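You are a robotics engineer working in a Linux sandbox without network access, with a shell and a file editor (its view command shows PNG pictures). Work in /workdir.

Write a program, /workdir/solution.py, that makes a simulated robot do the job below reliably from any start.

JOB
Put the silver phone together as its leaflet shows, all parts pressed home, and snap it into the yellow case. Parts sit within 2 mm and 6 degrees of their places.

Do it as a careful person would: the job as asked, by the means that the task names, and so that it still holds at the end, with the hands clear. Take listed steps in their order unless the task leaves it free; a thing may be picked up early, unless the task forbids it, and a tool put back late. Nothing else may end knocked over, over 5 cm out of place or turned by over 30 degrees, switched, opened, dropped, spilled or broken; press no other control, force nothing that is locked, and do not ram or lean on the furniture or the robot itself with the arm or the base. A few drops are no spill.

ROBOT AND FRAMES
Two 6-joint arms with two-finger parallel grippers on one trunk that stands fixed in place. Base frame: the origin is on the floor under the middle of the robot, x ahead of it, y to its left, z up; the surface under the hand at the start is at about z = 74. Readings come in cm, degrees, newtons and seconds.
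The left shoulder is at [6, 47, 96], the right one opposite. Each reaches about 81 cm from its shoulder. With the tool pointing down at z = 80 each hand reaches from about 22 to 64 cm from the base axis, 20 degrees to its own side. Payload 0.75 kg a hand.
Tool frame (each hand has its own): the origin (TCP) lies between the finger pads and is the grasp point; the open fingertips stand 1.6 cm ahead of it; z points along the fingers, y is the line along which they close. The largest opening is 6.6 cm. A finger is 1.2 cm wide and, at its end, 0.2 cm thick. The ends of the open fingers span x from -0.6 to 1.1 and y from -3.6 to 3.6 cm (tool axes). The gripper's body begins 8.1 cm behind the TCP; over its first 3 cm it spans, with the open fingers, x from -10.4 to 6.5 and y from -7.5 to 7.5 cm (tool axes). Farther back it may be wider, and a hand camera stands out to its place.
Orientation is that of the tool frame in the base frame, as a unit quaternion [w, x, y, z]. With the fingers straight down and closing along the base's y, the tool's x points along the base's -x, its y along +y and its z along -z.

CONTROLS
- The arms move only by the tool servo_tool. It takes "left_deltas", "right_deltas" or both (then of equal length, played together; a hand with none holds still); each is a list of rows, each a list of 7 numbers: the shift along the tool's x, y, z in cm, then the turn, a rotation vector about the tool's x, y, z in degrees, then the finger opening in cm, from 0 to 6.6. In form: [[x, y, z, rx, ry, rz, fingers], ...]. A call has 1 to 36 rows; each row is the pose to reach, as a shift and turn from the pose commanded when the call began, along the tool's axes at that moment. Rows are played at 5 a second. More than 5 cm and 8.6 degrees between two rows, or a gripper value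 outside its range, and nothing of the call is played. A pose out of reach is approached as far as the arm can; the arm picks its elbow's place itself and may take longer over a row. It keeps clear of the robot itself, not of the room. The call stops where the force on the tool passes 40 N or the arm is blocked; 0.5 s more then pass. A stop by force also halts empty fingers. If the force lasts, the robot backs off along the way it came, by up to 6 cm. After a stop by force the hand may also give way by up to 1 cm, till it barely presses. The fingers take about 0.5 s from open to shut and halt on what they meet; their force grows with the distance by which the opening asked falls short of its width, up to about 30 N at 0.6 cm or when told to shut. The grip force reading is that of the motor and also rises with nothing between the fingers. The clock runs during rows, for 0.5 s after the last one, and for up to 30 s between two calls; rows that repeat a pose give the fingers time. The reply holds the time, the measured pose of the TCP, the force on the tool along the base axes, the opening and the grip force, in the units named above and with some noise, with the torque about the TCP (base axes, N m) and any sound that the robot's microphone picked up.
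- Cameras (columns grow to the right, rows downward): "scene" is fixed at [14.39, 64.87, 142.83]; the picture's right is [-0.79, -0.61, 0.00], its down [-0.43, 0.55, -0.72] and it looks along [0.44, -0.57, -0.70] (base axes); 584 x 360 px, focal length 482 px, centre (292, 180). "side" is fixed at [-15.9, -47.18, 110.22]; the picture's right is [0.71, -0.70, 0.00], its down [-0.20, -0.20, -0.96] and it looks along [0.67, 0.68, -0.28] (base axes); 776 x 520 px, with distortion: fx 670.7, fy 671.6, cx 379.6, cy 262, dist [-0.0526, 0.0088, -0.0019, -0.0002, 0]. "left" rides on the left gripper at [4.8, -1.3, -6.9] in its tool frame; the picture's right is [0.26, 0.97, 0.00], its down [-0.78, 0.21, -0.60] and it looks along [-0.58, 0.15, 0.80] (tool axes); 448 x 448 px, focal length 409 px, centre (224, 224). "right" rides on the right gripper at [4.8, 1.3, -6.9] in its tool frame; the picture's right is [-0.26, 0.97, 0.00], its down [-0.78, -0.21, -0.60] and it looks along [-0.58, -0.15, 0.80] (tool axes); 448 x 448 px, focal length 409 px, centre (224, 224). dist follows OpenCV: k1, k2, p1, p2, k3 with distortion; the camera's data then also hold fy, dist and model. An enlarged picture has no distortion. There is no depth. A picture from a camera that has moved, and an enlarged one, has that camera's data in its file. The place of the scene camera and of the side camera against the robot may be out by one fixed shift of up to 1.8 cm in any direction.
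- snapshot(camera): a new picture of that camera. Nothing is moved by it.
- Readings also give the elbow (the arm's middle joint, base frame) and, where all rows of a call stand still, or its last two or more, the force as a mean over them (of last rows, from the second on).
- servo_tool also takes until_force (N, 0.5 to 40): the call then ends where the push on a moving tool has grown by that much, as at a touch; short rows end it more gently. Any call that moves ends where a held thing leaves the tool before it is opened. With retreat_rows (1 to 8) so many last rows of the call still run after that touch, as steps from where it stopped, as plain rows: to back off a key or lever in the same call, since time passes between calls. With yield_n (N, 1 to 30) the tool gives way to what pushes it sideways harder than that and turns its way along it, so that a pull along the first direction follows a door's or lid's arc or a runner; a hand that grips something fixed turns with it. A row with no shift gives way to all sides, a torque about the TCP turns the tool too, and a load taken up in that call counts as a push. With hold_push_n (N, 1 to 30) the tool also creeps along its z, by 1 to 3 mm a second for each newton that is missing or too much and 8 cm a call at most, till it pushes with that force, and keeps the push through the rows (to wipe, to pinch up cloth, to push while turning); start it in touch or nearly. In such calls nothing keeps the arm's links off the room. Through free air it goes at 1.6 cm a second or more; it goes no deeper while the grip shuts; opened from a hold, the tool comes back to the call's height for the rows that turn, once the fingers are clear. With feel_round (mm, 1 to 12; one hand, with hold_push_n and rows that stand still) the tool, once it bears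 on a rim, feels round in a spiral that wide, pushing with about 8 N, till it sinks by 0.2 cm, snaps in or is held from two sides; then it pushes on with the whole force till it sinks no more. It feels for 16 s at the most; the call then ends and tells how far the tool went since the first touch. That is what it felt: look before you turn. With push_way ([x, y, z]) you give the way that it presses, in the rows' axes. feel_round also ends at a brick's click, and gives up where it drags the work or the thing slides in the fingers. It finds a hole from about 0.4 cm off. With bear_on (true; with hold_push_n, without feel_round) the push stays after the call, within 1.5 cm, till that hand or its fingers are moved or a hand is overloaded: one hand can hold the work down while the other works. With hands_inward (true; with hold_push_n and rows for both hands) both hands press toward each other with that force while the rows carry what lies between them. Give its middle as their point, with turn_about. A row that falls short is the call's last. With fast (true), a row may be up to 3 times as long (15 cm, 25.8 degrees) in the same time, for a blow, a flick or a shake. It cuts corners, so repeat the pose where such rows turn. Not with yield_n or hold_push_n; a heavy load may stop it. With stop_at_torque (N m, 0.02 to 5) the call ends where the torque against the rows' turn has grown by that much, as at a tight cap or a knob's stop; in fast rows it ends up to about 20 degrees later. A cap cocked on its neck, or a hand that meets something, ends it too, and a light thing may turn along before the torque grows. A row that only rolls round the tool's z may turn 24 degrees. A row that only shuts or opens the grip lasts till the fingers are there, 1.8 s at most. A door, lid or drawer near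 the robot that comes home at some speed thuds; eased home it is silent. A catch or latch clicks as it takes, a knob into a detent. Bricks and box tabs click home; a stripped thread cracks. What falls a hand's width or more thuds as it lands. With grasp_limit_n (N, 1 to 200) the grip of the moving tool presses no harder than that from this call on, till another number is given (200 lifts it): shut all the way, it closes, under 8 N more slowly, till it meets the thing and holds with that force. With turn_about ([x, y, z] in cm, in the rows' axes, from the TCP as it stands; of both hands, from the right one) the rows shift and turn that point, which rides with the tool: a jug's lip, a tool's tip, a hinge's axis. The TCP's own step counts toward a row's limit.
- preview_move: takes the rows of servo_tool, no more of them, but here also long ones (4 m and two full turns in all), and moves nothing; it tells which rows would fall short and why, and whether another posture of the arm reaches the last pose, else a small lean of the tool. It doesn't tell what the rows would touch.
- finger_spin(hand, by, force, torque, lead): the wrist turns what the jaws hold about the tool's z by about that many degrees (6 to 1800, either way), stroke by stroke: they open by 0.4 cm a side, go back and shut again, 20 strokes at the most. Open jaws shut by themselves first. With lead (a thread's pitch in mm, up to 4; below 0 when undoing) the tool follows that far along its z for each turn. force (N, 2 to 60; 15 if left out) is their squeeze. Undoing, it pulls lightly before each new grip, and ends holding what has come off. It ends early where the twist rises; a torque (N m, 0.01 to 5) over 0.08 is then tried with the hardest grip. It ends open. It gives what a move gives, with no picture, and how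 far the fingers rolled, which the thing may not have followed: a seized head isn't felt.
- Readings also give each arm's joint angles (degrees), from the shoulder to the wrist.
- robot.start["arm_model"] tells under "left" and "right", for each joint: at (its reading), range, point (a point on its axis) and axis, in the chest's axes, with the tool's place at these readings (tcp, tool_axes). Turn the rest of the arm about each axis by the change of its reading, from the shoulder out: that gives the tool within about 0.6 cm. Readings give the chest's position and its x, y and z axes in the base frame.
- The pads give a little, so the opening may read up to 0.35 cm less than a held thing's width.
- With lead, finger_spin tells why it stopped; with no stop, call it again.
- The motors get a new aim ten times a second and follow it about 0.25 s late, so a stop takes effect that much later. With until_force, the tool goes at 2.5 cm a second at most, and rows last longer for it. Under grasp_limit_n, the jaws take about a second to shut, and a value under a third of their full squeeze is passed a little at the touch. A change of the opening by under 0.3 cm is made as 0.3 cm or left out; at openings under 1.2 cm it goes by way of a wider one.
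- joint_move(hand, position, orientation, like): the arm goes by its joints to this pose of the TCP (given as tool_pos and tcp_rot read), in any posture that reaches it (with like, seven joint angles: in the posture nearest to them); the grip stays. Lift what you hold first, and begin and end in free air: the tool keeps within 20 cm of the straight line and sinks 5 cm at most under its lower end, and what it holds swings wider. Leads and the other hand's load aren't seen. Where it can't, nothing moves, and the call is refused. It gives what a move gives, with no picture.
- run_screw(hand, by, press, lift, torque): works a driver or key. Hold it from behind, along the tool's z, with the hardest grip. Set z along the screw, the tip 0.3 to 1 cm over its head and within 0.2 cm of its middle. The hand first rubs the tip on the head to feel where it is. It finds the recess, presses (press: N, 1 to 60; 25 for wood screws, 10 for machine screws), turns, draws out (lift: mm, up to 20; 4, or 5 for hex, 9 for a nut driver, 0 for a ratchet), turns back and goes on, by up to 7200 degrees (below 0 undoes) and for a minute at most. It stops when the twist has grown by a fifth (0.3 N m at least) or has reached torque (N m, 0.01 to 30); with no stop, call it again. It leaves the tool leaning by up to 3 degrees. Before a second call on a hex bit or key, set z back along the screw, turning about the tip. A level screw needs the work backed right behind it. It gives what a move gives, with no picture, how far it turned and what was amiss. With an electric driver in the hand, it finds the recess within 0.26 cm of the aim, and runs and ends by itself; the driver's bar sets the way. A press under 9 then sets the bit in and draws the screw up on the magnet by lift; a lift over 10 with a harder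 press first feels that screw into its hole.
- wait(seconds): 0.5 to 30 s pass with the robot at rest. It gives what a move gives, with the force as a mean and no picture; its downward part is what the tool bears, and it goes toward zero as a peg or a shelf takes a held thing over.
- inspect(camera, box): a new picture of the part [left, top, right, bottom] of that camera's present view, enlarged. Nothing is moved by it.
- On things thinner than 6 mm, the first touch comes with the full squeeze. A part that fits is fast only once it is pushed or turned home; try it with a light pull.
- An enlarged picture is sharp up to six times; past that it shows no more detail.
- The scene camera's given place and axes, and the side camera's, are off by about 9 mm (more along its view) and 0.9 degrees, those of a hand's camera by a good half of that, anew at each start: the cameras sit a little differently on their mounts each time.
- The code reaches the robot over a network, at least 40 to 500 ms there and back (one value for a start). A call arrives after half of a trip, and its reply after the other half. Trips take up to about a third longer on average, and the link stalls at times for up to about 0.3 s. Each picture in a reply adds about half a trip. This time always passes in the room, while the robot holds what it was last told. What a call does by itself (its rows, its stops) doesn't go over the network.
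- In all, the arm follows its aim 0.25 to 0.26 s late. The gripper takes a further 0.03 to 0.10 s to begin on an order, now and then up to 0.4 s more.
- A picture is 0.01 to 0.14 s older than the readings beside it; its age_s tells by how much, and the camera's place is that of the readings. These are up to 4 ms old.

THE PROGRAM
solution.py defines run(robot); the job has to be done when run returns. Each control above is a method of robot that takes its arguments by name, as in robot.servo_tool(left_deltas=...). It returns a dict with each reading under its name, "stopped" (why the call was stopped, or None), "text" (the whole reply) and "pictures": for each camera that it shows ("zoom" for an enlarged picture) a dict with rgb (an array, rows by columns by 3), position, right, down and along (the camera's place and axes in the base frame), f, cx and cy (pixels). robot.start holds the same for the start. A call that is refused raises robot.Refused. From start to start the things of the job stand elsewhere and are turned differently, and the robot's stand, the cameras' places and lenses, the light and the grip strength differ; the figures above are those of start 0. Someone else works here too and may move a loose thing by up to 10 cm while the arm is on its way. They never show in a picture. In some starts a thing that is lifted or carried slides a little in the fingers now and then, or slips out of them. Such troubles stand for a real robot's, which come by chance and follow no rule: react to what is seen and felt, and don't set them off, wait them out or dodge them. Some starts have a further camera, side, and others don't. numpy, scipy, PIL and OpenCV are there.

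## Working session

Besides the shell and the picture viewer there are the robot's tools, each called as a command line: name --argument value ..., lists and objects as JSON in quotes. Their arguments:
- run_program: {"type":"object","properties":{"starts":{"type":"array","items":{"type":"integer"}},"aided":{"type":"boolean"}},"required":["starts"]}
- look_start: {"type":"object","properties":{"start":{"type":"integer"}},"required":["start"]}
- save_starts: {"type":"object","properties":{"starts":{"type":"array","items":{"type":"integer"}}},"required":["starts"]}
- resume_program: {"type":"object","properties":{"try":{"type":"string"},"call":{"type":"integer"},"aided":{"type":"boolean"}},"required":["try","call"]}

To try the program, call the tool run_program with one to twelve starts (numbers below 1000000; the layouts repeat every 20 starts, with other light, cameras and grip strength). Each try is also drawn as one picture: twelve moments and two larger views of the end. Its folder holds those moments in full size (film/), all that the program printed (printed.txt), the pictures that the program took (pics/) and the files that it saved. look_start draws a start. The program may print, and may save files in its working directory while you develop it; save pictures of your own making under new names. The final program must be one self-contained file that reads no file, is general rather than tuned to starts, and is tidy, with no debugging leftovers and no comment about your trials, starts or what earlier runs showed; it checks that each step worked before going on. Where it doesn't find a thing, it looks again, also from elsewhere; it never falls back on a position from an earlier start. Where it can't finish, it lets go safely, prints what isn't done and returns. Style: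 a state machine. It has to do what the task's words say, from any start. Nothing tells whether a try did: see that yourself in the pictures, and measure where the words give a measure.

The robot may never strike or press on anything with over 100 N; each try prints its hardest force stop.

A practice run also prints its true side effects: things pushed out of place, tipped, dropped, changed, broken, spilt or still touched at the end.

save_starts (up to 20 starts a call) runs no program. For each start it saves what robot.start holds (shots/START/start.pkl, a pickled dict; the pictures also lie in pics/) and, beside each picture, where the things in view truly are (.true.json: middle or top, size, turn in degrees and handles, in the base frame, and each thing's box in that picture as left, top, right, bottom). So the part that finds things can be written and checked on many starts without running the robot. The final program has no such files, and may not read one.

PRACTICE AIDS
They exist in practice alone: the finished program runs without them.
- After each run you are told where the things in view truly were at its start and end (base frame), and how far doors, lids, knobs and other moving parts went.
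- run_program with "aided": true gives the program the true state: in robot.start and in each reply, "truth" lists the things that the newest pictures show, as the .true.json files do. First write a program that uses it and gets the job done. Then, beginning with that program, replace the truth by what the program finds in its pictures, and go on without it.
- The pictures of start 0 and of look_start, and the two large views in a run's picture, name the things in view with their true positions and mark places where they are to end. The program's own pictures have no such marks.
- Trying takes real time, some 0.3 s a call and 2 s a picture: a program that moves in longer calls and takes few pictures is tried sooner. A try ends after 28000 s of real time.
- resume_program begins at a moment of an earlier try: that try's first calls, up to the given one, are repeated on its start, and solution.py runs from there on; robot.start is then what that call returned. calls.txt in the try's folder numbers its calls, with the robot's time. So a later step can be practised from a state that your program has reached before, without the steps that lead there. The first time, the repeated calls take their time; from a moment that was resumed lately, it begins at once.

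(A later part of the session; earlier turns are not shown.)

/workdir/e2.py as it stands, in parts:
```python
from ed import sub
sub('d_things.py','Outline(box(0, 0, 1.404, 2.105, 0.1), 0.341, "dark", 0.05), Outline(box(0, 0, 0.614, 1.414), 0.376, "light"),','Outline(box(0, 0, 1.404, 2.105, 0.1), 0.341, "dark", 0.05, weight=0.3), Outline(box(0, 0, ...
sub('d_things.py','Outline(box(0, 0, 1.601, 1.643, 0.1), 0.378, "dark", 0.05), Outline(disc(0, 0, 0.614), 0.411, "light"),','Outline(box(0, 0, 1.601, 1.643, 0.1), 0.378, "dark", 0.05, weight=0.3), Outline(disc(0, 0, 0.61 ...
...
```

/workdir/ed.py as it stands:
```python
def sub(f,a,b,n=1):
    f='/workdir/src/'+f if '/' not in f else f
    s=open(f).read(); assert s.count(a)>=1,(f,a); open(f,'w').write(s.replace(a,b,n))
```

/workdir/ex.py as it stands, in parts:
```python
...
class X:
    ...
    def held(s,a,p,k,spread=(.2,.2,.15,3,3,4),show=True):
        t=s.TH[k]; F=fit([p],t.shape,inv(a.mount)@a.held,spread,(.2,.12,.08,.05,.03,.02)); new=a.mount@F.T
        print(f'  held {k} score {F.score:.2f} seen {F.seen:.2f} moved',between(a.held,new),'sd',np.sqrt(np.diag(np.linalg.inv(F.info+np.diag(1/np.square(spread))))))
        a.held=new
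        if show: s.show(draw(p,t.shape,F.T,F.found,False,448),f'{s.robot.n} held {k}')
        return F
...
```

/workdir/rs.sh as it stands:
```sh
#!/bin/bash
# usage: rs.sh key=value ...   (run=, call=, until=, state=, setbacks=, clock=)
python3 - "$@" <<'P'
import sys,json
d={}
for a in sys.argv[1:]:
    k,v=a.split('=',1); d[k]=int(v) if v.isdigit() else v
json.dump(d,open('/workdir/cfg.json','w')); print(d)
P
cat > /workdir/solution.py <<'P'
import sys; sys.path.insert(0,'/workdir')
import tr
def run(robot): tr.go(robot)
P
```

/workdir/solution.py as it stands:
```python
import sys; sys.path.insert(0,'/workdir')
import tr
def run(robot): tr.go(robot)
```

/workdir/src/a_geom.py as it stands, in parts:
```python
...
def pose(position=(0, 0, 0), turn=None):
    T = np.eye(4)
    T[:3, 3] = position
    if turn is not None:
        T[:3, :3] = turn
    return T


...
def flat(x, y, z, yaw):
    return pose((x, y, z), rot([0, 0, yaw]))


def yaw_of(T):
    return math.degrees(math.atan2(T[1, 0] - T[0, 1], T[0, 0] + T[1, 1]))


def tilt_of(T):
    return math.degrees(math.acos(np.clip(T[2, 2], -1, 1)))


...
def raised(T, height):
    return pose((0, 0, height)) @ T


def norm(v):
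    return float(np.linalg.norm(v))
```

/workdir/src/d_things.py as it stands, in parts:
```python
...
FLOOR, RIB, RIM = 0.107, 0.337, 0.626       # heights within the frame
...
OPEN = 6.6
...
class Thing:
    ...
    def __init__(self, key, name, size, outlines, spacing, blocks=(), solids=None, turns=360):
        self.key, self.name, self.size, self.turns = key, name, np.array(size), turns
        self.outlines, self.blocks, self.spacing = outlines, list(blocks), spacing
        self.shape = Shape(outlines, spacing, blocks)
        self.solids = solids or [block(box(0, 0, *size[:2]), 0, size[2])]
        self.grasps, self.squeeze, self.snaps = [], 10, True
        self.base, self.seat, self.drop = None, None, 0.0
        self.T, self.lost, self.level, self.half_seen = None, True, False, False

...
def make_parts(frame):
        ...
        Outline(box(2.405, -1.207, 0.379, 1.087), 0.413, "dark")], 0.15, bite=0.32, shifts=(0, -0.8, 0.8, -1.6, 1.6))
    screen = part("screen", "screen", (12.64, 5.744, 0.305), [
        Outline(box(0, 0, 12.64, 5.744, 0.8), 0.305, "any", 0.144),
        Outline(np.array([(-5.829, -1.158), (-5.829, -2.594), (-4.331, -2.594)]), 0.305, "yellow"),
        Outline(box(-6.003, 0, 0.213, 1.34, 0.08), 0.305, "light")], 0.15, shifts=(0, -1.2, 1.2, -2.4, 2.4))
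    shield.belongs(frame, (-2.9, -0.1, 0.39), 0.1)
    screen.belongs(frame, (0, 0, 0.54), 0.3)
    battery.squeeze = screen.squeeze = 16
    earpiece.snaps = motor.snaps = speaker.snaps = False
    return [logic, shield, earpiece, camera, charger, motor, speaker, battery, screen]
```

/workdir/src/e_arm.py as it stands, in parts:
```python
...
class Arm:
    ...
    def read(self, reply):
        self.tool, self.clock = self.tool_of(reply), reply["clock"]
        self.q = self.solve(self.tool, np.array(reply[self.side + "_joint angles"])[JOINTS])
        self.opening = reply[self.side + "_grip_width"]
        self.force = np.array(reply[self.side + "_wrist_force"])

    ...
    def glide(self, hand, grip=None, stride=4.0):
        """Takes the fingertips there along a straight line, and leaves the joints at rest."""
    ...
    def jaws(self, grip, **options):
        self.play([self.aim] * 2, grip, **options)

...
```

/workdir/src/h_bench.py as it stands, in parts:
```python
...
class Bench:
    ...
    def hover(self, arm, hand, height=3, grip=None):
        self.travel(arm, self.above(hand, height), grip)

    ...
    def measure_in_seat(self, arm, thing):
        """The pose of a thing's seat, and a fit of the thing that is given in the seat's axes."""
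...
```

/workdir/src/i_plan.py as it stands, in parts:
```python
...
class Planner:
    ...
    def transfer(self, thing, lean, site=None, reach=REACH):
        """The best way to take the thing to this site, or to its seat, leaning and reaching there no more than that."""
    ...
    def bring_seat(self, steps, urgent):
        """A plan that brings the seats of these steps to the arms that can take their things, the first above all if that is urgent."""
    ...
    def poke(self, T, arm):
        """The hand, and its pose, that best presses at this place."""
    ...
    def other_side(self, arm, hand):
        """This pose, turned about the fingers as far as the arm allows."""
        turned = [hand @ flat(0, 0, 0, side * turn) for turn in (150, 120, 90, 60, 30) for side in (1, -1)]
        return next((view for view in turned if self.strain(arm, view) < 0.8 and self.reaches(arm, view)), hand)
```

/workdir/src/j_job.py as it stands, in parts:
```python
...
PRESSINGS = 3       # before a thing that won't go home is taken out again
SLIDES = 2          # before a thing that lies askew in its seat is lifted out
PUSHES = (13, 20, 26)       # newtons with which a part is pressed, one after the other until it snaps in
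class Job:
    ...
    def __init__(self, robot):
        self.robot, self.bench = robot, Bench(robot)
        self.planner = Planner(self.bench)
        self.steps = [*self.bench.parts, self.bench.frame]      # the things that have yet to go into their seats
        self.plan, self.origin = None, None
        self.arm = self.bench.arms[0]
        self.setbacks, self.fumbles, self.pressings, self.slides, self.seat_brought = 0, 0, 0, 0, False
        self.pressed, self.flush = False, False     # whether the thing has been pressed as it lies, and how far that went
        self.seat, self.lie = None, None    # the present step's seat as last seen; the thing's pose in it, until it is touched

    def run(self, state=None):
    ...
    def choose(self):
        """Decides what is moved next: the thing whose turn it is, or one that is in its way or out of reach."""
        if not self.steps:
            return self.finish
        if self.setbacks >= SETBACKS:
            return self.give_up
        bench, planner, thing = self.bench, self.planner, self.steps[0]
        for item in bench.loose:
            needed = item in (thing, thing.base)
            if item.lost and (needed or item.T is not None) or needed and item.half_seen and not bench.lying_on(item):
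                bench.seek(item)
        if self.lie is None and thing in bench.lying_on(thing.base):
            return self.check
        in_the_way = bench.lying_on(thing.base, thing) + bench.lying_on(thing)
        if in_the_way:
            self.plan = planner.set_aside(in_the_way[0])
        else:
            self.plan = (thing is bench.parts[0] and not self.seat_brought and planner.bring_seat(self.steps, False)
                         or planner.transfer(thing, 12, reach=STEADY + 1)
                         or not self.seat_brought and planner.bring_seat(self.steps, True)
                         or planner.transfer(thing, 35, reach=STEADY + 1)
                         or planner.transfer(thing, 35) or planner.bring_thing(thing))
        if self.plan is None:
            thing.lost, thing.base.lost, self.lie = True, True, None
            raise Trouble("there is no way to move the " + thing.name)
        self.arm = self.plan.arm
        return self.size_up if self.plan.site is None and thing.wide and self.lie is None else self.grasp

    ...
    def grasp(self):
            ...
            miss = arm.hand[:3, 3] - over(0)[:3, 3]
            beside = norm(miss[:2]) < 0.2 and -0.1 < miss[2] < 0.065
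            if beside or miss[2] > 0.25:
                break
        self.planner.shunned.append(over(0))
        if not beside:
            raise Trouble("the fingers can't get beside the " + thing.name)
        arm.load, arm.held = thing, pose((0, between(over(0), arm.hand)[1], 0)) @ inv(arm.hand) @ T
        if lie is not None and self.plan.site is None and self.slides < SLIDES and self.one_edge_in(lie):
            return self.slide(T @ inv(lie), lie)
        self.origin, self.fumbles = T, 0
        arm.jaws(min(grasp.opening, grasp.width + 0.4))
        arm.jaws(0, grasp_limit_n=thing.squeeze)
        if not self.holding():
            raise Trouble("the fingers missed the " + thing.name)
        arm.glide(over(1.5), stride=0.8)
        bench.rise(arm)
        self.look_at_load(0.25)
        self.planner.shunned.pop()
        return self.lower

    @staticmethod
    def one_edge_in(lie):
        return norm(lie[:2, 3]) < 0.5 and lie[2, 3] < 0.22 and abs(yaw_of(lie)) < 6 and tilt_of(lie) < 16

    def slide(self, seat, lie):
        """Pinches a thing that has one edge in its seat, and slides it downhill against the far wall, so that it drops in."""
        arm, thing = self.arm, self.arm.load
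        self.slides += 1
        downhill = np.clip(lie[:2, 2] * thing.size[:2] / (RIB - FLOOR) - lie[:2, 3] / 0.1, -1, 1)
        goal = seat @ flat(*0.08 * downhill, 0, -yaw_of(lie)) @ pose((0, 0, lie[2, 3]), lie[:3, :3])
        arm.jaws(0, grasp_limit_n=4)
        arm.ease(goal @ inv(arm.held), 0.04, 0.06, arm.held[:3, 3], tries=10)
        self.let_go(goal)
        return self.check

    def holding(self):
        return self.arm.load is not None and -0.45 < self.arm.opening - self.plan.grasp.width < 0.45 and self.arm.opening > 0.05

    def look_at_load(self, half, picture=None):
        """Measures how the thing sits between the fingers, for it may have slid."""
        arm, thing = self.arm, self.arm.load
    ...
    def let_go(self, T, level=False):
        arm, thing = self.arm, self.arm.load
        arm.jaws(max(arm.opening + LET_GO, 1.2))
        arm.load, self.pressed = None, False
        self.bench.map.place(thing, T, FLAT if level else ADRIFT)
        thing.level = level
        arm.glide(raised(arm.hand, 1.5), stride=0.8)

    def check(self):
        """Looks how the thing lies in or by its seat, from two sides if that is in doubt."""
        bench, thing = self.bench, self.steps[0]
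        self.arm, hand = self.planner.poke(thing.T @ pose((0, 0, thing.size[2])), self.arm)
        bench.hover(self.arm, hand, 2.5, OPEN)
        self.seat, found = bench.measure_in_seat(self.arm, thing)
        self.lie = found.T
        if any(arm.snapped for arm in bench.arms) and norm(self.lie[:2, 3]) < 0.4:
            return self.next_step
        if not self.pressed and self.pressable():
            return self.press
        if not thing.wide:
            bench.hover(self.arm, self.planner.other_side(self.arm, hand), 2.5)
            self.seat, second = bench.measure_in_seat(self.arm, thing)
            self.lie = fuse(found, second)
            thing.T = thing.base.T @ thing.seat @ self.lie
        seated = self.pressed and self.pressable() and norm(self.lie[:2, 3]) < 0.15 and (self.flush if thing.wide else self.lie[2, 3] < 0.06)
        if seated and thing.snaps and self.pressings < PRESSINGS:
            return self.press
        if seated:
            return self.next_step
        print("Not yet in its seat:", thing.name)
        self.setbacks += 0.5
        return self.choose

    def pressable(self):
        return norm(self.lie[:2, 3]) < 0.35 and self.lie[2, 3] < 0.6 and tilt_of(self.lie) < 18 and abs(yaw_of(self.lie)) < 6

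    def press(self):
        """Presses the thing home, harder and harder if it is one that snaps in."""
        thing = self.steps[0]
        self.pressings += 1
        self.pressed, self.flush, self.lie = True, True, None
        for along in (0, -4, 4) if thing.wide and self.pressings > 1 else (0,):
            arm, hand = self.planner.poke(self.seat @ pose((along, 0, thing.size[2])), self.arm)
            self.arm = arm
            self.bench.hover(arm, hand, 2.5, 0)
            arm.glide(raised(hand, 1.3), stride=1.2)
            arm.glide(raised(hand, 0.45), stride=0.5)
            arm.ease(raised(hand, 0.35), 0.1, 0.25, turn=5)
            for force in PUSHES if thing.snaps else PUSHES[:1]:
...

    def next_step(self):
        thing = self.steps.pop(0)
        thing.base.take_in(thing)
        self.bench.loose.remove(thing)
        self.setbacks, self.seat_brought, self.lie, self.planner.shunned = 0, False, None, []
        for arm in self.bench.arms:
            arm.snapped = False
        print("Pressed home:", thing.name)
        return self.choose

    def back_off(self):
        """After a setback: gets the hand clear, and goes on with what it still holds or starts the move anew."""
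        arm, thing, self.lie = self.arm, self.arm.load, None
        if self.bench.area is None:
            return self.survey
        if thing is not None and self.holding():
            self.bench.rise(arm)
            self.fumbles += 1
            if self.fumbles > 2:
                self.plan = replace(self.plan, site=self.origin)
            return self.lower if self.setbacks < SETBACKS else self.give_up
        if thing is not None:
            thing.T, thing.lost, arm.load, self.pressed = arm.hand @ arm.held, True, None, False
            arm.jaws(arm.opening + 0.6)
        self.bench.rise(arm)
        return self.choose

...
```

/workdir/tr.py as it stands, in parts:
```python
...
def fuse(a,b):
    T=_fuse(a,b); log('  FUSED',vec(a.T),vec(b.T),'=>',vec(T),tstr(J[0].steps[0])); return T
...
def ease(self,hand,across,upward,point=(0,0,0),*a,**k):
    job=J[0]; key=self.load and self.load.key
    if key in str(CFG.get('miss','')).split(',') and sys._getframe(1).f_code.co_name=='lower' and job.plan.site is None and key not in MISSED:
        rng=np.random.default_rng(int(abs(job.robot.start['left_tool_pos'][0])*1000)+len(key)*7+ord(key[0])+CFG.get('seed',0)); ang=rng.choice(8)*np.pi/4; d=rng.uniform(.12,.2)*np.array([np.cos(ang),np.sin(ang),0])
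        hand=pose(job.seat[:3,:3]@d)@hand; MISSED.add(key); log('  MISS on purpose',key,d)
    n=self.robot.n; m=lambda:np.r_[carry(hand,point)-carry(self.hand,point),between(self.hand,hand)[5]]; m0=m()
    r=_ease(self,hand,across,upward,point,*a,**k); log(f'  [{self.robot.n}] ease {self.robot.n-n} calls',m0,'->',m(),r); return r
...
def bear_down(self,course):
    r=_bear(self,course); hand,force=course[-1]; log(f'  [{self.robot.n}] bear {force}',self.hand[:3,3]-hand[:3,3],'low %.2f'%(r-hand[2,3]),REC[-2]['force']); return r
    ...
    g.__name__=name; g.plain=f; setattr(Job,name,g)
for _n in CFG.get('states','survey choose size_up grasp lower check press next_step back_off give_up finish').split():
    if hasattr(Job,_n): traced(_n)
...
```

```bash
cd /workdir && cat src/e_arm.py src/f_map.py
```

```text
# ---------------------------------------------------------------- an arm

JOINTS = [0, 1, 3, 4, 5, 6]     # waist, shoulder, elbow, forearm roll, wrist pitch and roll among the readings
STIFFNESS = np.array([430, 430, 520, 700, 700, 700])    # N cm for each degree that a joint is short of its aim
SAG = np.array([[0, -0.07, -0.22, 0, -0.03, 0], [0, -0.0284, 0, 0, 0, 0]])          # degrees by which a joint's aim must lead it
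FRICTION = np.array([[0.15, 0.42, 0.42, 0.18, 0.29, 0.23], [0, 0.0153, 0, 0, 0, 0]])    # and more to move it; fixed and for each cm of reach
NIMBLE = np.array([0.17, 0.15, 0.15, 0.35, 0.35, 1.5])      # how freely each joint is used for the last millimetres
URGE = np.array([1.0, 0.95, 0.8, 0.9, 0.8, 0.6])            # the share of its friction by which it is then led
SLIGHT = np.array([0.04, 0.07, 0.07, 0.08, 0.11, 0.12])     # and the step under which that share is less
TRUNK_FRONT, TRUNK_TOP = 17.3, 92       # the robot keeps these points of its gripper (tool axes) out of its trunk
GRIPPER = np.array([(x, y * side, z) for side in (1, -1) for x, y, z in
                    [(6.4, 3, -8.9), (2.5, 8, -8.9), (-2.5, 8, -8.9), (-6.2, 3, -8.9), (-10.4, 2, -15)]])


def off_trunk(tool):
    points = carry(tool, GRIPPER)
    return np.maximum(points[:, 0] - TRUNK_FRONT, points[:, 2] - TRUNK_TOP).min()


class Trouble(Exception):
    """A step can't go on as planned."""


class Arm:
    """One arm. 'hand' is where the fingertips truly are: the readings, mended by what the camera has shown."""

    def __init__(self, robot, side):
        self.robot, self.side = robot, side
        start, model = robot.start, robot.start["arm_model"][side]
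        chest = pose(start["chest position"], np.array(start["chest axes"]).T)
        axes = np.array(model["axis"])[JOINTS] @ chest[:3, :3].T
        self.axes = axes / np.linalg.norm(axes, axis=1, keepdims=True)
        self.pivots = carry(chest, np.array(model["point"])[JOINTS])
        self.shoulder = self.pivots[1]
        self.home, self.limits = np.array(model["at"])[JOINTS], np.array(model["range"])[JOINTS]
        self.home_tool = self.tool_of(start)
        self.errors = np.zeros(15)      # of the joints' zeros, of the fingertips' place on the wrist and of the shoulder's place
        self.q = self.home
        self.read(start)
        self.aim, self.aim_known, self.grip, self.parked = self.tool, False, OPEN, False
        self.berth = flat(26, math.copysign(34, self.shoulder[1]), 100, 0) @ DOWN       # where it waits
        self.snapped = False        # whether a snap was heard while this arm moved
        self.load, self.held = None, None       # the thing between the fingers, and its pose in the hand's axes
        picture = Picture(start["pictures"][side])
        self.given_mount = inv(self.tool) @ picture.given
        self.lens = picture
        self.mount = inv(find_mount(picture, self.opening, inv(TIP) @ self.given_mount).T)

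    # Readings and geometry.

    def tool_of(self, reply):
        w, x, y, z = reply[self.side + "_tcp_rot"]
        return pose(reply[self.side + "_tool_pos"], Rotation.from_quat([x, y, z, w]).as_matrix())

    def read(self, reply):
        self.tool, self.clock = self.tool_of(reply), reply["clock"]
        self.q = self.solve(self.tool, np.array(reply[self.side + "_joint angles"])[JOINTS])
        self.opening = reply[self.side + "_grip_width"]
        self.force = np.array(reply[self.side + "_wrist_force"])

    def chain(self, q):
        """The tool's pose at these joint angles, and its change with each of them."""
        T, axes, pivots = np.eye(4), [], []
        for axis, pivot, angle in zip(self.axes, self.pivots, q - self.home):
            axes.append(T[:3, :3] @ axis)
            pivots.append(carry(T, pivot))
            R = rot(axis * angle)
            T = T @ pose(pivot - R @ pivot, R)
        T = T @ self.home_tool
        return T, np.c_[np.radians(np.cross(axes, T[:3, 3] - pivots)), axes].T

    def solve(self, tool, q):
        for _ in range(25):
            T, J = self.chain(q)
            miss = np.r_[tool[:3, 3] - T[:3, 3], rotvec(tool @ inv(T))]
            if norm(miss) < 1e-4:
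                break
            step = np.linalg.solve(J.T @ J + 1e-6 * np.eye(6), J.T @ miss)
            q = q + step * min(1, 20 / np.abs(step).max())
        return q

    def hand_at(self, q, errors=None):
        errors = self.errors if errors is None else errors
        return pose(errors[12:]) @ nudge(self.chain(q + errors[:6])[0] @ TIP, errors[6:12])

    @property
    def hand(self):
        return self.hand_at(self.q)

    def levers(self, point):
        """How far this point, riding on the hand, moves for a degree of each joint."""
        tool, J = self.chain(self.q + self.errors[:6])
        return J[:3] + np.radians(np.cross(J[3:].T, point - self.errors[12:] - tool[:3, 3])).T

    def stretch(self, hand):
        """How far the wrist is from the shoulder with the fingertips there."""
        return norm(carry(hand, (0, 0, -21.6)) - self.shoulder)

    def bearing(self, point):
        return math.degrees(math.atan2(point[1] - self.shoulder[1], point[0] - self.shoulder[0]))

    def angles_for(self, hand, spare=0.0):
        """The joint readings that put the fingertips there with so many degrees to spare, or None."""
        if self.stretch(hand) > 62:
            return None
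        tool = pose(-self.errors[12:]) @ hand @ inv(nudge(TIP, self.errors[6:12]))
        q = np.array([self.home[0], 25, 85, 0, 70, self.home[5]])
        q[0] += wrap(self.bearing(carry(hand, (0, 0, -21.6))) - self.bearing(self.chain(q)[0][:3, 3])) * self.axes[0, 2]
        T, J = self.chain(q)
        q[5] += yaw_of(tool @ inv(T)) * np.sign(J[5, 5])
        q = self.solve(tool, q)
        if norm(between(self.chain(q)[0], tool)) > 0.01:
            return None
        q = wrap(q - self.errors[:6])
        room = np.minimum(q - self.limits[:, 0], self.limits[:, 1] - q).min()
        free = room > 2 + spare / 2 and q[2] > 18 + spare and q[4] > 8 + spare / 2
        return q if free and off_trunk(self.chain(q)[0]) > 0.4 + spare / 15 else None

    # Moves.

    def play(self, aims, grip=None, **options):
        """Sends the tool through these commanded poses."""
        self.grip = self.grip if grip is None else float(np.clip(grip, 0, OPEN))
        path = [self.aim]
        for aim in aims:
            last, step = path[-1], between(path[-1], aim)
            count = max(1, math.ceil(norm(step[:3]) / 4.7), math.ceil(norm(step[3:]) / 8.2))
            path += [nudge(last, step * k / count) for k in range(1, count + 1)]
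        for first in range(1, len(path), 20):
            part = path[first:first + 20]
            rows = [[*map(float, between(self.aim, T)), self.grip] for T in part]
            reply = self.robot.servo_tool(**{self.side + "_deltas": rows}, **options)
            self.read(reply)
            self.aim = part[-1]
            self.snapped |= any(line.startswith("heard") and "snap" in line for line in reply["text"].splitlines())
            if reply["stopped"] or "as far as the arm can" in reply["text"]:
                self.aim, self.aim_known = self.tool, False
                raise Trouble(reply["stopped"] or "the " + self.side + " arm fell short")

    def command(self, q, way=0):
        """The pose to command for these joint angles, with each joint led by that share of its friction."""
        reach = (1, norm((carry(self.chain(q)[0], (0, 0, -20)) - self.shoulder)[:2]))
        return self.chain(q + reach @ SAG + way * (reach @ FRICTION))[0]

    def reset_aim(self):
        """Goes a little higher by the joints, through free air. The commanded pose is known afterwards."""
        q = self.angles_for(raised(self.hand, 2))
        self.aim = self.command(self.q if q is None else q)
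        x, y, z, w = Rotation.from_matrix(self.aim[:3, :3]).as_quat().tolist()
        self.read(self.robot.joint_move(hand=self.side, position=self.aim[:3, 3].tolist(), orientation=[w, x, y, z],
                                        like=self.robot.start[self.side + "_joint angles"]))
        self.aim_known = True

    def glide(self, hand, grip=None, stride=4.0):
        """Takes the fingertips there along a straight line, and leaves the joints at rest."""
        goal = self.angles_for(hand)
        if goal is None:
            raise Trouble("the " + self.side + " arm can't reach that far")
        start, (A, B) = self.q, (self.tool, self.chain(goal)[0])
        count = max(1, math.ceil(norm(B[:3, 3] - A[:3, 3]) / stride), math.ceil(np.abs(goal - start).max() / 7))
        path = [start]
        for t in np.arange(1, count + 1) / count:
            q = start + t * (goal - start)
            tool = pose(A[:3, 3] + t * (B[:3, 3] - A[:3, 3]), self.chain(q)[0][:3, :3])
            while t < 1 and off_trunk(tool) < 0.6:
                tool[0, 3] += 0.2
            straight = self.solve(tool, q)
            path.append(straight if np.abs(straight - q).max() < 30 and straight[2] > 15 else q)
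        ways = np.clip(np.diff(path, axis=0) / 0.1, -1, 1)
        aims = [self.command(q, way) for q, way in zip(path[1:], ways)]
        self.play(aims + [self.command(goal, 0.9 * ways[-1])] * (1 if stride < 2 else 2) + [self.command(goal)], grip)

    def ease(self, hand, across, upward, point=(0, 0, 0), turn=1.0, tries=20):
        """Eases a point of the hand to its place in this pose, to within so many cm and degrees.

        Gives how far it dipped below that place on the way, or infinity if it didn't get there."""
        trim, lows = np.zeros(6), []
        for _ in range(tries):
            here = carry(self.hand, point)
            miss, twist = carry(hand, point) - here, rotvec(hand @ inv(self.hand))
            lows.append(miss[2])
            if norm(miss[:2]) < across and abs(miss[2]) < upward and abs(twist[2]) < turn:
                return max(lows)
            if len(lows) > 4 and max(lows[-4:]) < -0.13 and lows[-1] < lows[-4] + 0.1:      # it stands on something
                break
            scale = np.array([0.05, 0.05, 0.05, 0.5, 0.5, 0.3])
            effects = np.r_[self.levers(here), self.chain(self.q)[1][3:]] / scale[:, None]
            step = np.linalg.lstsq(np.r_[effects, np.diag(1 / NIMBLE)], np.r_[np.r_[miss, twist] / scale, np.zeros(6)], rcond=None)[0]
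            goal, lead = self.q + step, URGE * np.clip(step / SLIGHT, -1, 1)
            # The arm ignores very small changes of its command, so the shoulder's aim is first moved within its friction.
            wake = np.r_[lead[0], lead[1] - math.copysign(0.35, lead[1]), lead[2:]]
            self.play([self.command(goal + trim, way) for way in (wake, lead, lead, 0)])
            trim = np.clip(trim + 0.6 * (goal - self.q), -1.5, 1.5)
        return math.inf

    def jaws(self, grip, **options):
        self.play([self.aim] * 2, grip, **options)

    def bear_down(self, course):
        """Presses straight down, with the fingertips at each of these poses and with each force in turn, and eases off again.

        Gives the height of the fingertips at the hardest push."""
        aims = []
        for hand, force in course:
            q = self.angles_for(hand)
            lead = np.degrees(self.levers(hand[:3, 3]).T @ (0, 0, -force)) / STIFFNESS
            aims.append(self.command(q + lead, np.clip((q + lead - self.q) / 0.4, -1, 1)))
        self.play(aims + aims[-1:] * 2)
        low = self.hand[2, 3]
        self.play([self.command(q + share * lead) for share in (0.6, 0.3, 0)])
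        return low

    # Pictures.

    def look(self, points=None):
        """A picture of the hand's camera, enlarged round these points (base frame) if any are given."""
        if points is None:
            picture = Picture(self.robot.snapshot(camera=self.side)["pictures"][self.side])
        else:
            size = len(self.lens.rgb)
            pixels = self.lens.project(carry(inv(self.hand @ self.mount), points)).clip(0, size)
            half = int(np.clip(np.ptp(pixels, axis=0).max() / 2 + 12, size / 12 + 1, size / 2))
            u, v = np.clip((pixels.min(0) + pixels.max(0)) / 2, half, size - half).astype(int).tolist()
            reply = self.robot.inspect(camera=self.side, box=[u - half, v - half, u + half, v + half])
            picture = Picture(reply["pictures"]["zoom"])
        return self.adopt(picture)

    def adopt(self, picture):
        picture.arm, picture.q = self, self.solve(picture.given @ inv(self.given_mount), self.q)
        cover_fingers(picture, self.mount, self.opening)
        return picture

    def viewpoint(self, point, distance, swing=0.0):
        """A pose of the hand from which its camera looks at this point, as nearly from above as the arm allows."""
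        for lean in (14, 7, 0, -10, -20, -30):
            hand = flat(0, 0, 0, self.bearing(point) + swing) @ pose(turn=rot([0, lean, 0])) @ DOWN
            hand[:3, 3] = point - carry(hand @ self.mount, (0, 0, distance))
            if self.angles_for(hand, 10) is not None:
                return hand
        return None


# ---------------------------------------------------------------- where things lie, and how the arms err

ARM_DOUBT = np.array([1.5, 1, 1, 3, 3, 3, 0.1, 0.1, 0.1, 0.5, 0.5, 0.7, 0.5, 0.5, 0.2])
PLAY = np.array([0.07, 0.07, 0.07, 0.15, 0.15, 0.15])       # what a calibrated hand may still be out by
SIZE_DOUBT = 0.0006     # by how much a thing may look too large, in radians


class Map:
    """A Kalman filter over the errors of both arms and the poses of the things."""

    def __init__(self, arms, things):
        self.arms, self.things = arms, things
        self.slot = {arm: np.arange(15) + 15 * k for k, arm in enumerate(arms)}
        self.slot.update({thing: np.arange(6) + 15 * len(arms) + 6 * k for k, thing in enumerate(things)})
        self.doubt = np.diag(np.r_[np.tile(ARM_DOUBT, len(arms)), np.ones(6 * len(things))] ** 2)

    def place(self, thing, T, spread):
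        i = self.slot[thing]
        self.doubt[i], self.doubt[:, i] = 0, 0
        self.doubt[i, i] = np.square(spread)
        thing.T = T

    def loosen(self, item, spread):
        i = self.slot[item]
        self.doubt[i, i] += np.square(spread)

    def predict(self, arm, q, thing):
        """The thing in the camera's axes, its change with the filter's state, and the covariance of the hand's play."""
        hand = arm.hand_at(q)
        T = inv(hand @ arm.mount) @ thing.T
        H = np.zeros((6, len(self.doubt)))
        H[:, self.slot[thing]] = np.eye(6)
        H[:, self.slot[arm]] = np.transpose([between(T, inv(arm.hand_at(q, arm.errors + step) @ arm.mount) @ thing.T)
                                             for step in 0.01 * np.eye(15)]) / 0.01
        G = H[:, self.slot[arm][6:12]]
        return T, H, G @ np.diag(PLAY ** 2) @ G.T

    def spread(self, arm, q, thing):
        T, H, play = self.predict(arm, q, thing)
        return np.sqrt(np.diag(H @ self.doubt @ H.T + play))

    def learn(self, arm, q, thing, found):
        """Takes in a fit of the thing in a picture from these joint angles."""
        info, pull = found.info / 6, found.pull / 6
        total = np.zeros(len(self.doubt))
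        for _ in range(3):
            T, H, play = self.predict(arm, q, thing)
            ray = np.r_[inv(T)[:3, 3], 0, 0, 0]
            play += np.outer(ray, ray) * (SIZE_DOUBT * norm(ray) / thing.size.max()) ** 2
            gain = self.doubt @ H.T @ np.linalg.inv(np.eye(6) + info @ (H @ self.doubt @ H.T + play))
            step = gain @ (info @ (between(T, found.T) + H @ total) + pull) - total
            total += step
            for item in self.arms:
                item.errors = item.errors + step[self.slot[item]]
            for item in self.things:
                if item.T is not None:
                    item.T = nudge(item.T, step[self.slot[item]])
        self.doubt -= gain @ info @ H @ self.doubt
        self.doubt = (self.doubt + self.doubt.T) / 2
```

```bash
cd /workdir && rm -rf old/src_ctx7 && cp -r src old/src_ctx7 && python3 - <<'P'
from ed import sub
J='j_job.py'
sub(J,'''        self.pressed, self.flush = False, False     # whether the thing has been pressed as it lies, and how far that went
        self.seat, self.lie = None, None    # the present step's seat as last seen; the thing's pose in it, until it is touched
''','''        self.flush = False      # whether the last push went all the way
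        self.seat = None        # the present step's seat as last seen
        self.lie, self.shove = None, None   # the thing's pose in the seat's axes until it is touched, and where it is to slide to
''')
sub(J,'''            self.plan = (thing is bench.parts[0] and not self.seat_brought and planner.bring_seat(self.steps, False)
                         or planner.transfer(thing, 12, reach=STEADY + 1)
                         or not self.seat_brought and planner.bring_seat(self.steps, True)
''','''            seat_free = self.lie is None and not self.seat_brought
            self.plan = (seat_free and thing is bench.parts[0] and planner.bring_seat(self.steps, False)
                         or planner.transfer(thing, 12, reach=STEADY + 1)
                         or seat_free and planner.bring_seat(self.steps, True)
''')
sub(J,'''        if lie is not None and self.plan.site is None and self.slides < SLIDES and self.one_edge_in(lie):
            return self.slide(T @ inv(lie), lie)
''','''        if lie is not None and self.shove is not None and self.plan.site is None:
            return self.slide(T @ inv(lie) @ self.shove)
''')
sub(J,'''    @staticmethod
    def one_edge_in(lie):
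        return norm(lie[:2, 3]) < 0.5 and lie[2, 3] < 0.22 and abs(yaw_of(lie)) < 6 and tilt_of(lie) < 16

    def slide(self, seat, lie):
        """Pinches a thing that has one edge in its seat, and slides it downhill against the far wall, so that it drops in."""
        arm, thing = self.arm, self.arm.load
        self.slides += 1
        downhill = np.clip(lie[:2, 2] * thing.size[:2] / (RIB - FLOOR) - lie[:2, 3] / 0.1, -1, 1)
        goal = seat @ flat(*0.08 * downhill, 0, -yaw_of(lie)) @ pose((0, 0, lie[2, 3]), lie[:3, :3])
        arm.jaws(0, grasp_limit_n=4)
        arm.ease(goal @ inv(arm.held), 0.04, 0.06, arm.held[:3, 3], tries=10)
''','''    def slide(self, goal):
        """Pinches the thing lightly and slides it to this pose."""
        arm = self.arm
        self.slides += 1
        arm.jaws(0, grasp_limit_n=4)
        arm.ease(goal @ inv(arm.held), 0.04, 0.06, arm.held[:3, 3], tries=10)
''')
sub(J,'''        arm.load, self.pressed = None, False
        self.bench.map''','''        arm.load, self.flush = None, False
        self.bench.map''')
sub(J,'''thing.T, thing.lost, arm.load, self.pressed = arm.hand @ arm.held, True, None, False''','''thing.T, thing.lost, arm.load, self.flush = arm.hand @ arm.held, True, None, False''')
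s=open('src/j_job.py').read()
a=s.index('    def check(self):'); b=s.index('    def next_step(self):')
s=s[:a]+'''    def check(self):
        """Looks how the thing lies in or by its seat: from two sides, unless it has snapped in."""
        bench, thing = self.bench, self.steps[0]
        self.arm, hand = self.planner.poke(thing.T @ pose((0, 0, thing.size[2])), self.arm)
        bench.hover(self.arm, hand, 2.5, OPEN)
        self.seat, found = bench.measure_in_seat(self.arm, thing)
        self.lie = found.T
        if any(arm.snapped for arm in bench.arms) and norm(self.lie[:2, 3]) < 0.4:
            return self.next_step
        if not thing.wide:
            bench.hover(self.arm, self.planner.other_side(self.arm, hand), 2.5)
            self.seat, second = bench.measure_in_seat(self.arm, thing)
            self.lie = fuse(found, second)
        home = self.lies_within(0.15, 4, 0.6) and self.flush if thing.wide else self.lies_within(0.15, 5, 0.05) and self.pressings
        if home and not (thing.snaps and self.pressings < PRESSINGS):
            if thing.snaps:
                print("No snap was heard, but it sits flush:", thing.name)
            return self.next_step
        if self.pressings < PRESSINGS and (home or self.lies_within(*thing.slack * (1 + 0.25 * self.slides), 0.6)):
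            return self.press
        return self.set_right

    def lies_within(self, offset, turn, height):
        lie = self.lie
        return np.abs(lie[:2, 3]).max() < offset and abs(yaw_of(lie)) < turn and lie[2, 3] < height and tilt_of(lie) < 18

    def set_right(self):
        """A thing with one edge in its seat is to slide downhill against the far wall, where it drops in. Any other is lifted."""
        thing, lie = self.steps[0], self.lie
        print("Not yet in its seat:", thing.name)
        self.setbacks, self.shove = self.setbacks + 0.5, None
        if self.slides < SLIDES and self.lies_within(0.5, 10, 0.28):
            downhill = np.clip(lie[:2, 2] * thing.size[:2] / (RIB - FLOOR), -1, 1)
            self.lie, self.shove = flat(*lie[:3, 3], yaw_of(lie)), pose((*0.06 * downhill, lie[2, 3]))
        elif self.pressings and not thing.snaps and self.lies_within(0.5, 10, 0.2):     # it is wedged, and would lift the phone
            return self.press if self.pressings < PRESSINGS else self.give_up
        thing.T = thing.base.T @ thing.seat @ self.lie
        return self.choose

    def press(self):
        """Presses the thing home, harder and harder if it is one that snaps in."""
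        thing = self.steps[0]
        forces = PUSHES if thing.snaps else PUSHES[self.pressings:][:1]
        self.pressings, self.flush, self.lie = self.pressings + 1, True, None
        for along in (0, -4, 4) if thing.wide and self.pressings > 1 else (0,):
            arm, hand = self.planner.poke(self.seat @ pose((along, 0, thing.size[2])), self.arm)
            self.arm = arm
            self.bench.hover(arm, hand, 2.5, 0)
            arm.glide(raised(hand, 1.3), stride=1.2)
            arm.glide(raised(hand, 0.45), stride=0.5)
            arm.ease(raised(hand, 0.35), 0.1, 0.25, turn=5)
            for force in forces:
                low = arm.bear_down([(hand, share * (force + self.pressings)) for share in np.linspace(0, 1, 6)])
                if arm.snapped:
                    break
            self.flush &= low < hand[2, 3] + 0.11
            arm.glide(raised(hand, 2), stride=1)
            if arm.snapped:
                break
        thing.T = raised(thing.base.T @ thing.seat, 0.03)
        return self.check

'''+s[b:]
s=s.replace('''        self.setbacks, self.seat_brought, self.lie, self.planner.shunned = 0, False, None, []''','''        self.setbacks, self.pressings, self.seat_brought, self.lie, self.planner.shunned = 0, 0, False, None, []''')
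open('src/j_job.py','w').write(s)
D='d_things.py'
sub(D,'''        self.grasps, self.squeeze, self.snaps = [], 10, True
''','''        self.grasps, self.squeeze, self.snaps = [], 10, True
        self.slack = np.array((0.2, 2) if self.wide else (0.12, 3))     # cm and degrees by which a push may find it off its seat
''')
sub(D,'''    earpiece.snaps = motor.snaps = speaker.snaps = False
''','''    shield.slack[0] = 0.1
    for tight in (earpiece, motor, speaker):
        tight.snaps, tight.slack = False, np.array((0.055, 2.5))
''')
P
sed -i "s/lower check press next_step/lower check set_right press next_step/" tr.py; sed -n 150,269p src/b_vision.py; cat ls.py
```

```text
    score: float        # share of the edges in view that were found where they belong
    seen: float         # share of the edges that are in view
    info: np.ndarray    # inverse covariance of a nudge of T, from the pictures alone
    pull: np.ndarray    # that matrix times the nudge that the pictures alone would ask for
    found: np.ndarray   # for each edge point: 1 found, 0 missing, nan out of view

    @property
    def merit(self):
        return self.score * min(1.0, 0.4 + self.seen)


def fuse(first, second):
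    """The pose that best agrees with two fits, which are given in the same axes."""
    pull = first.pull + second.pull + second.info @ between(first.T, second.T)
    return nudge(first.T, np.linalg.solve(first.info + second.info + np.diag([4, 4, 4, 0.01, 0.01, 0.01]), pull))


def edges_of(pictures, shape, T, reach, use=None):
    """For each picture: the shape's points in view, where their edges were found, and how sure that is."""
    points, visible = shape.seen_from(inv(T)[:3, 3])
    if use is not None:
        visible = visible & use
    inside = carry(T, points)
    for picture in pictures:
        i = np.flatnonzero(visible & picture.shows(picture.project(inside)) & (inside[:, 2] > 2))
        if len(i):
            pixels, across, contrast, span = find_edges(picture, inside[i], shape.along[i] @ T[:3, :3].T,
                                                        shape.out[i] @ T[:3, :3].T, shape.key[i], reach)
            sure = np.clip((contrast - 4) / 12, 0, 1) * picture.shows(pixels)
            yield picture, i, points[i], pixels, across, sure, span


def fit(pictures, shape, guess, spread, reaches=(0.3, 0.15, 0.07, 0.03, 0.015), use=None, start=None):
    """Lays the shape over pictures taken from one place. 'spread' tells how far the guess may be out."""
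    T = (guess if start is None else start).copy()
    prior = np.diag(1 / np.square(spread))
    found = np.full(len(shape.top), np.nan)
    for reach in reaches:
        views = list(edges_of(pictures, shape, T, reach, use))
        for round_ in range(5):
            info, pull = np.zeros((6, 6)), np.zeros(6)
            found[:] = np.nan
            for picture, i, points, pixels, across, sure, span in views:
                inside = carry(T, points)
                miss = np.einsum("ij,ij->i", pixels - picture.project(inside), across)
                slope = np.c_[across, -np.einsum("ij,ij->i", across, inside[:, :2]) / inside[:, 2]]
                slope = slope * (picture.f / inside[:, 2:]) @ T[:3, :3]
                J = np.c_[slope, np.radians(np.cross(points, slope))]
                scale = max(0.35, span * (0.5, 0.35, 0.25, 0.18, 0.18)[round_])
                w = shape.weight[i] * sure / (1 + (miss / scale) ** 2) ** 2 / (1.5 * scale) ** 2
                info += J.T @ (w[:, None] * J)
                pull += J.T @ (w * miss)
                near = np.abs(miss) < np.maximum(0.9, 0.02 * picture.f / inside[:, 2])
                found[i] = np.fmax(found[i], near * sure)
            step = np.linalg.solve(info + prior, pull + prior @ between(T, guess))
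            T, pull = nudge(T, step), pull - info @ step
    shown = ~np.isnan(found)
    score = np.average(found[shown], weights=shape.weight[shown]) if shown.any() else 0.0
    return Fit(T, float(score), float(shape.weight[shown].sum() / shape.weight.sum()), info, pull, found)


def from_above(picture, plane, half, cell):
    """The picture as a map of the x-y plane of 'plane' (camera axes), and which cells of it are in view."""
    n = 2 * int(half / cell) + 1
    K = np.array([[picture.f, 0, picture.centre[0]], [0, picture.f, picture.centre[1]], [0, 0, 1]])
    H = K @ plane[:3, [0, 1, 3]] @ np.array([[cell, 0, -(n // 2) * cell], [0, cell, -(n // 2) * cell], [0, 0, 1]])
    level = max(0, round(math.log2(0.7 * cell * picture.f / max(plane[2, 3], 8))))
    flags = cv2.INTER_LINEAR | cv2.WARP_INVERSE_MAP
    view = cv2.warpPerspective(picture.blurred(level), H, (n, n), flags=flags, borderMode=cv2.BORDER_REPLICATE)
    clear = cv2.warpPerspective(picture.clear * 255, H, (n, n), flags=flags) > 250
    v, u = np.mgrid[:n, :n]
    return view, clear & (H[2, 0] * u + H[2, 1] * v + H[2, 2] > 2)


def search(picture, shape, plane, half, yaws, cell, count=3, use=None):
    """Poses on 'plane' (camera axes), within 'half' cm of its origin, at which the shape's edges match best."""
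    eye = inv(plane)[:3, 3]
    level = float(np.median(shape.top[:, 2]))
    pad = int((np.linalg.norm(shape.top[:, :2], axis=1).max() + 1) / cell) + 2
    n = 2 * int(half / cell) + 1
    view, clear = from_above(picture, plane @ pose((0, 0, level)), (n // 2 + pad + 0.5) * cell, cell)
    clear = cv2.erode(clear.astype(np.uint8), np.ones((3, 3), np.uint8))
    gx, gy = cv2.Sobel(view, cv2.CV_32F, 1, 0) / 4, cv2.Sobel(view, cv2.CV_32F, 0, 1) / 4
    maps = {}

    def response(key, sector):
        sector %= 12 if key == 0 else 24
        if (key, sector) not in maps:
            c, s = math.cos(sector * math.pi / 12), math.sin(sector * math.pi / 12)
            if key == 0:
                size = np.sqrt((gx * gx + gy * gy).mean(2))
                part = np.sqrt(np.square(c * gx + s * gy).mean(2))
            else:
                x, y = gx @ WEIGHTS[key], gy @ WEIGHTS[key]
                size, part = np.hypot(x, y), np.maximum(-(c * x + s * y), 0)
            match = ((part / (size + 1e-3)) ** 8 * size / (size + 12) * clear).astype(np.float32)
            maps[key, sector] = 0.5 * (match + cv2.dilate(match, np.ones((3, 3), np.uint8))) + 0.15 * (1 - clear)
        return maps[key, sector]

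    best, best_yaw = np.zeros((n, n), np.float32), np.zeros((n, n), np.float32)
    for yaw in yaws:
        turn = flat(0, 0, 0, yaw)
        points, visible = shape.seen_from(carry(inv(turn), eye))
        i = np.flatnonzero(visible if use is None else visible & use)
        i = i[np.linspace(0, len(i) - 1, min(len(i), 130)).astype(int)]
        points, out = carry(turn, points[i]), shape.out[i] @ turn[:3, :3].T
        spots = points[:, :2] + (points[:, :2] - eye[:2]) * (points[:, 2:] - level) / (eye[2] - points[:, 2:])
        spots = np.round(spots / cell).astype(int).clip(-pad, pad) + pad
        sectors = np.round(np.arctan2(out[:, 1], out[:, 0]) * 12 / math.pi).astype(int)
        total = np.zeros((n, n), np.float32)
        for (u, v), key, sector, w in zip(spots, shape.key[i], sectors, shape.weight[i] / shape.weight[i].sum()):
            total += np.float32(w) * response(key, sector)[v:v + n, u:u + n]
        best_yaw[total > best] = yaw
        best = np.maximum(best, total)
    results = []
    for _ in range(count):
        v, u = np.unravel_index(np.argmax(best), best.shape)
        results.append((float(best[v, u]), plane @ flat((u - n // 2) * cell, (v - n // 2) * cell, 0, best_yaw[v, u])))
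        cv2.circle(best, (int(u), int(v)), max(2, pad // 5), 0, -1)
    return results
# short summary of run logs: python3 ls.py 040 [starts...]
import sys,glob,re
run=sys.argv[1]
for d in sorted(glob.glob(f'/workdir/runs/{run}_start*'),key=lambda s:int(s.split('start')[1])):
    n=d.split('start')[1]
    if len(sys.argv)>2 and n not in sys.argv[2:]: continue
    try: L=open(d+'/log.txt').read().split('\n')
    except OSError: print(n,'no log'); continue
    out=[]; st=''; t=0
    for l in L:
        m=re.match(r'\[(\d+)\] t=(\d+) (\w+) (\S+)',l)
        if m:
            st=f'{m[1]}:{m[3].lower()} {m[4]}'; t=m[2]
            if m[3]=='NEXT_STEP': out.append('+'+m[4][:4])
            if m[3]=='GRASP': out.append('g')
            if m[3]=='PRESS': out.append('p')
        elif 'MISS on' in l: out.append('M')
        elif 'FUSED' in l: out.append('f')
        elif 'TROUBLE' in l: out.append(f'\n   !{st}:{l.split("TROUBLE")[1][:70]}\n  ')
        elif l.startswith('  plan') and 'site' in l: w=l.split(); out.append(f'mv({w[1]},{w[2][0]})')
        elif 'thud' in l or 'crack' in l: out.append('<'+l.strip()[:50]+'>')
    print(n,f't={t}',''.join(o if len(o)==1 else ' '+o+' ' for o in out).replace('  ',' '))
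```

```bash
cd /workdir && ./rs.sh && python3 -c "import tr"
```

```text
{}
```

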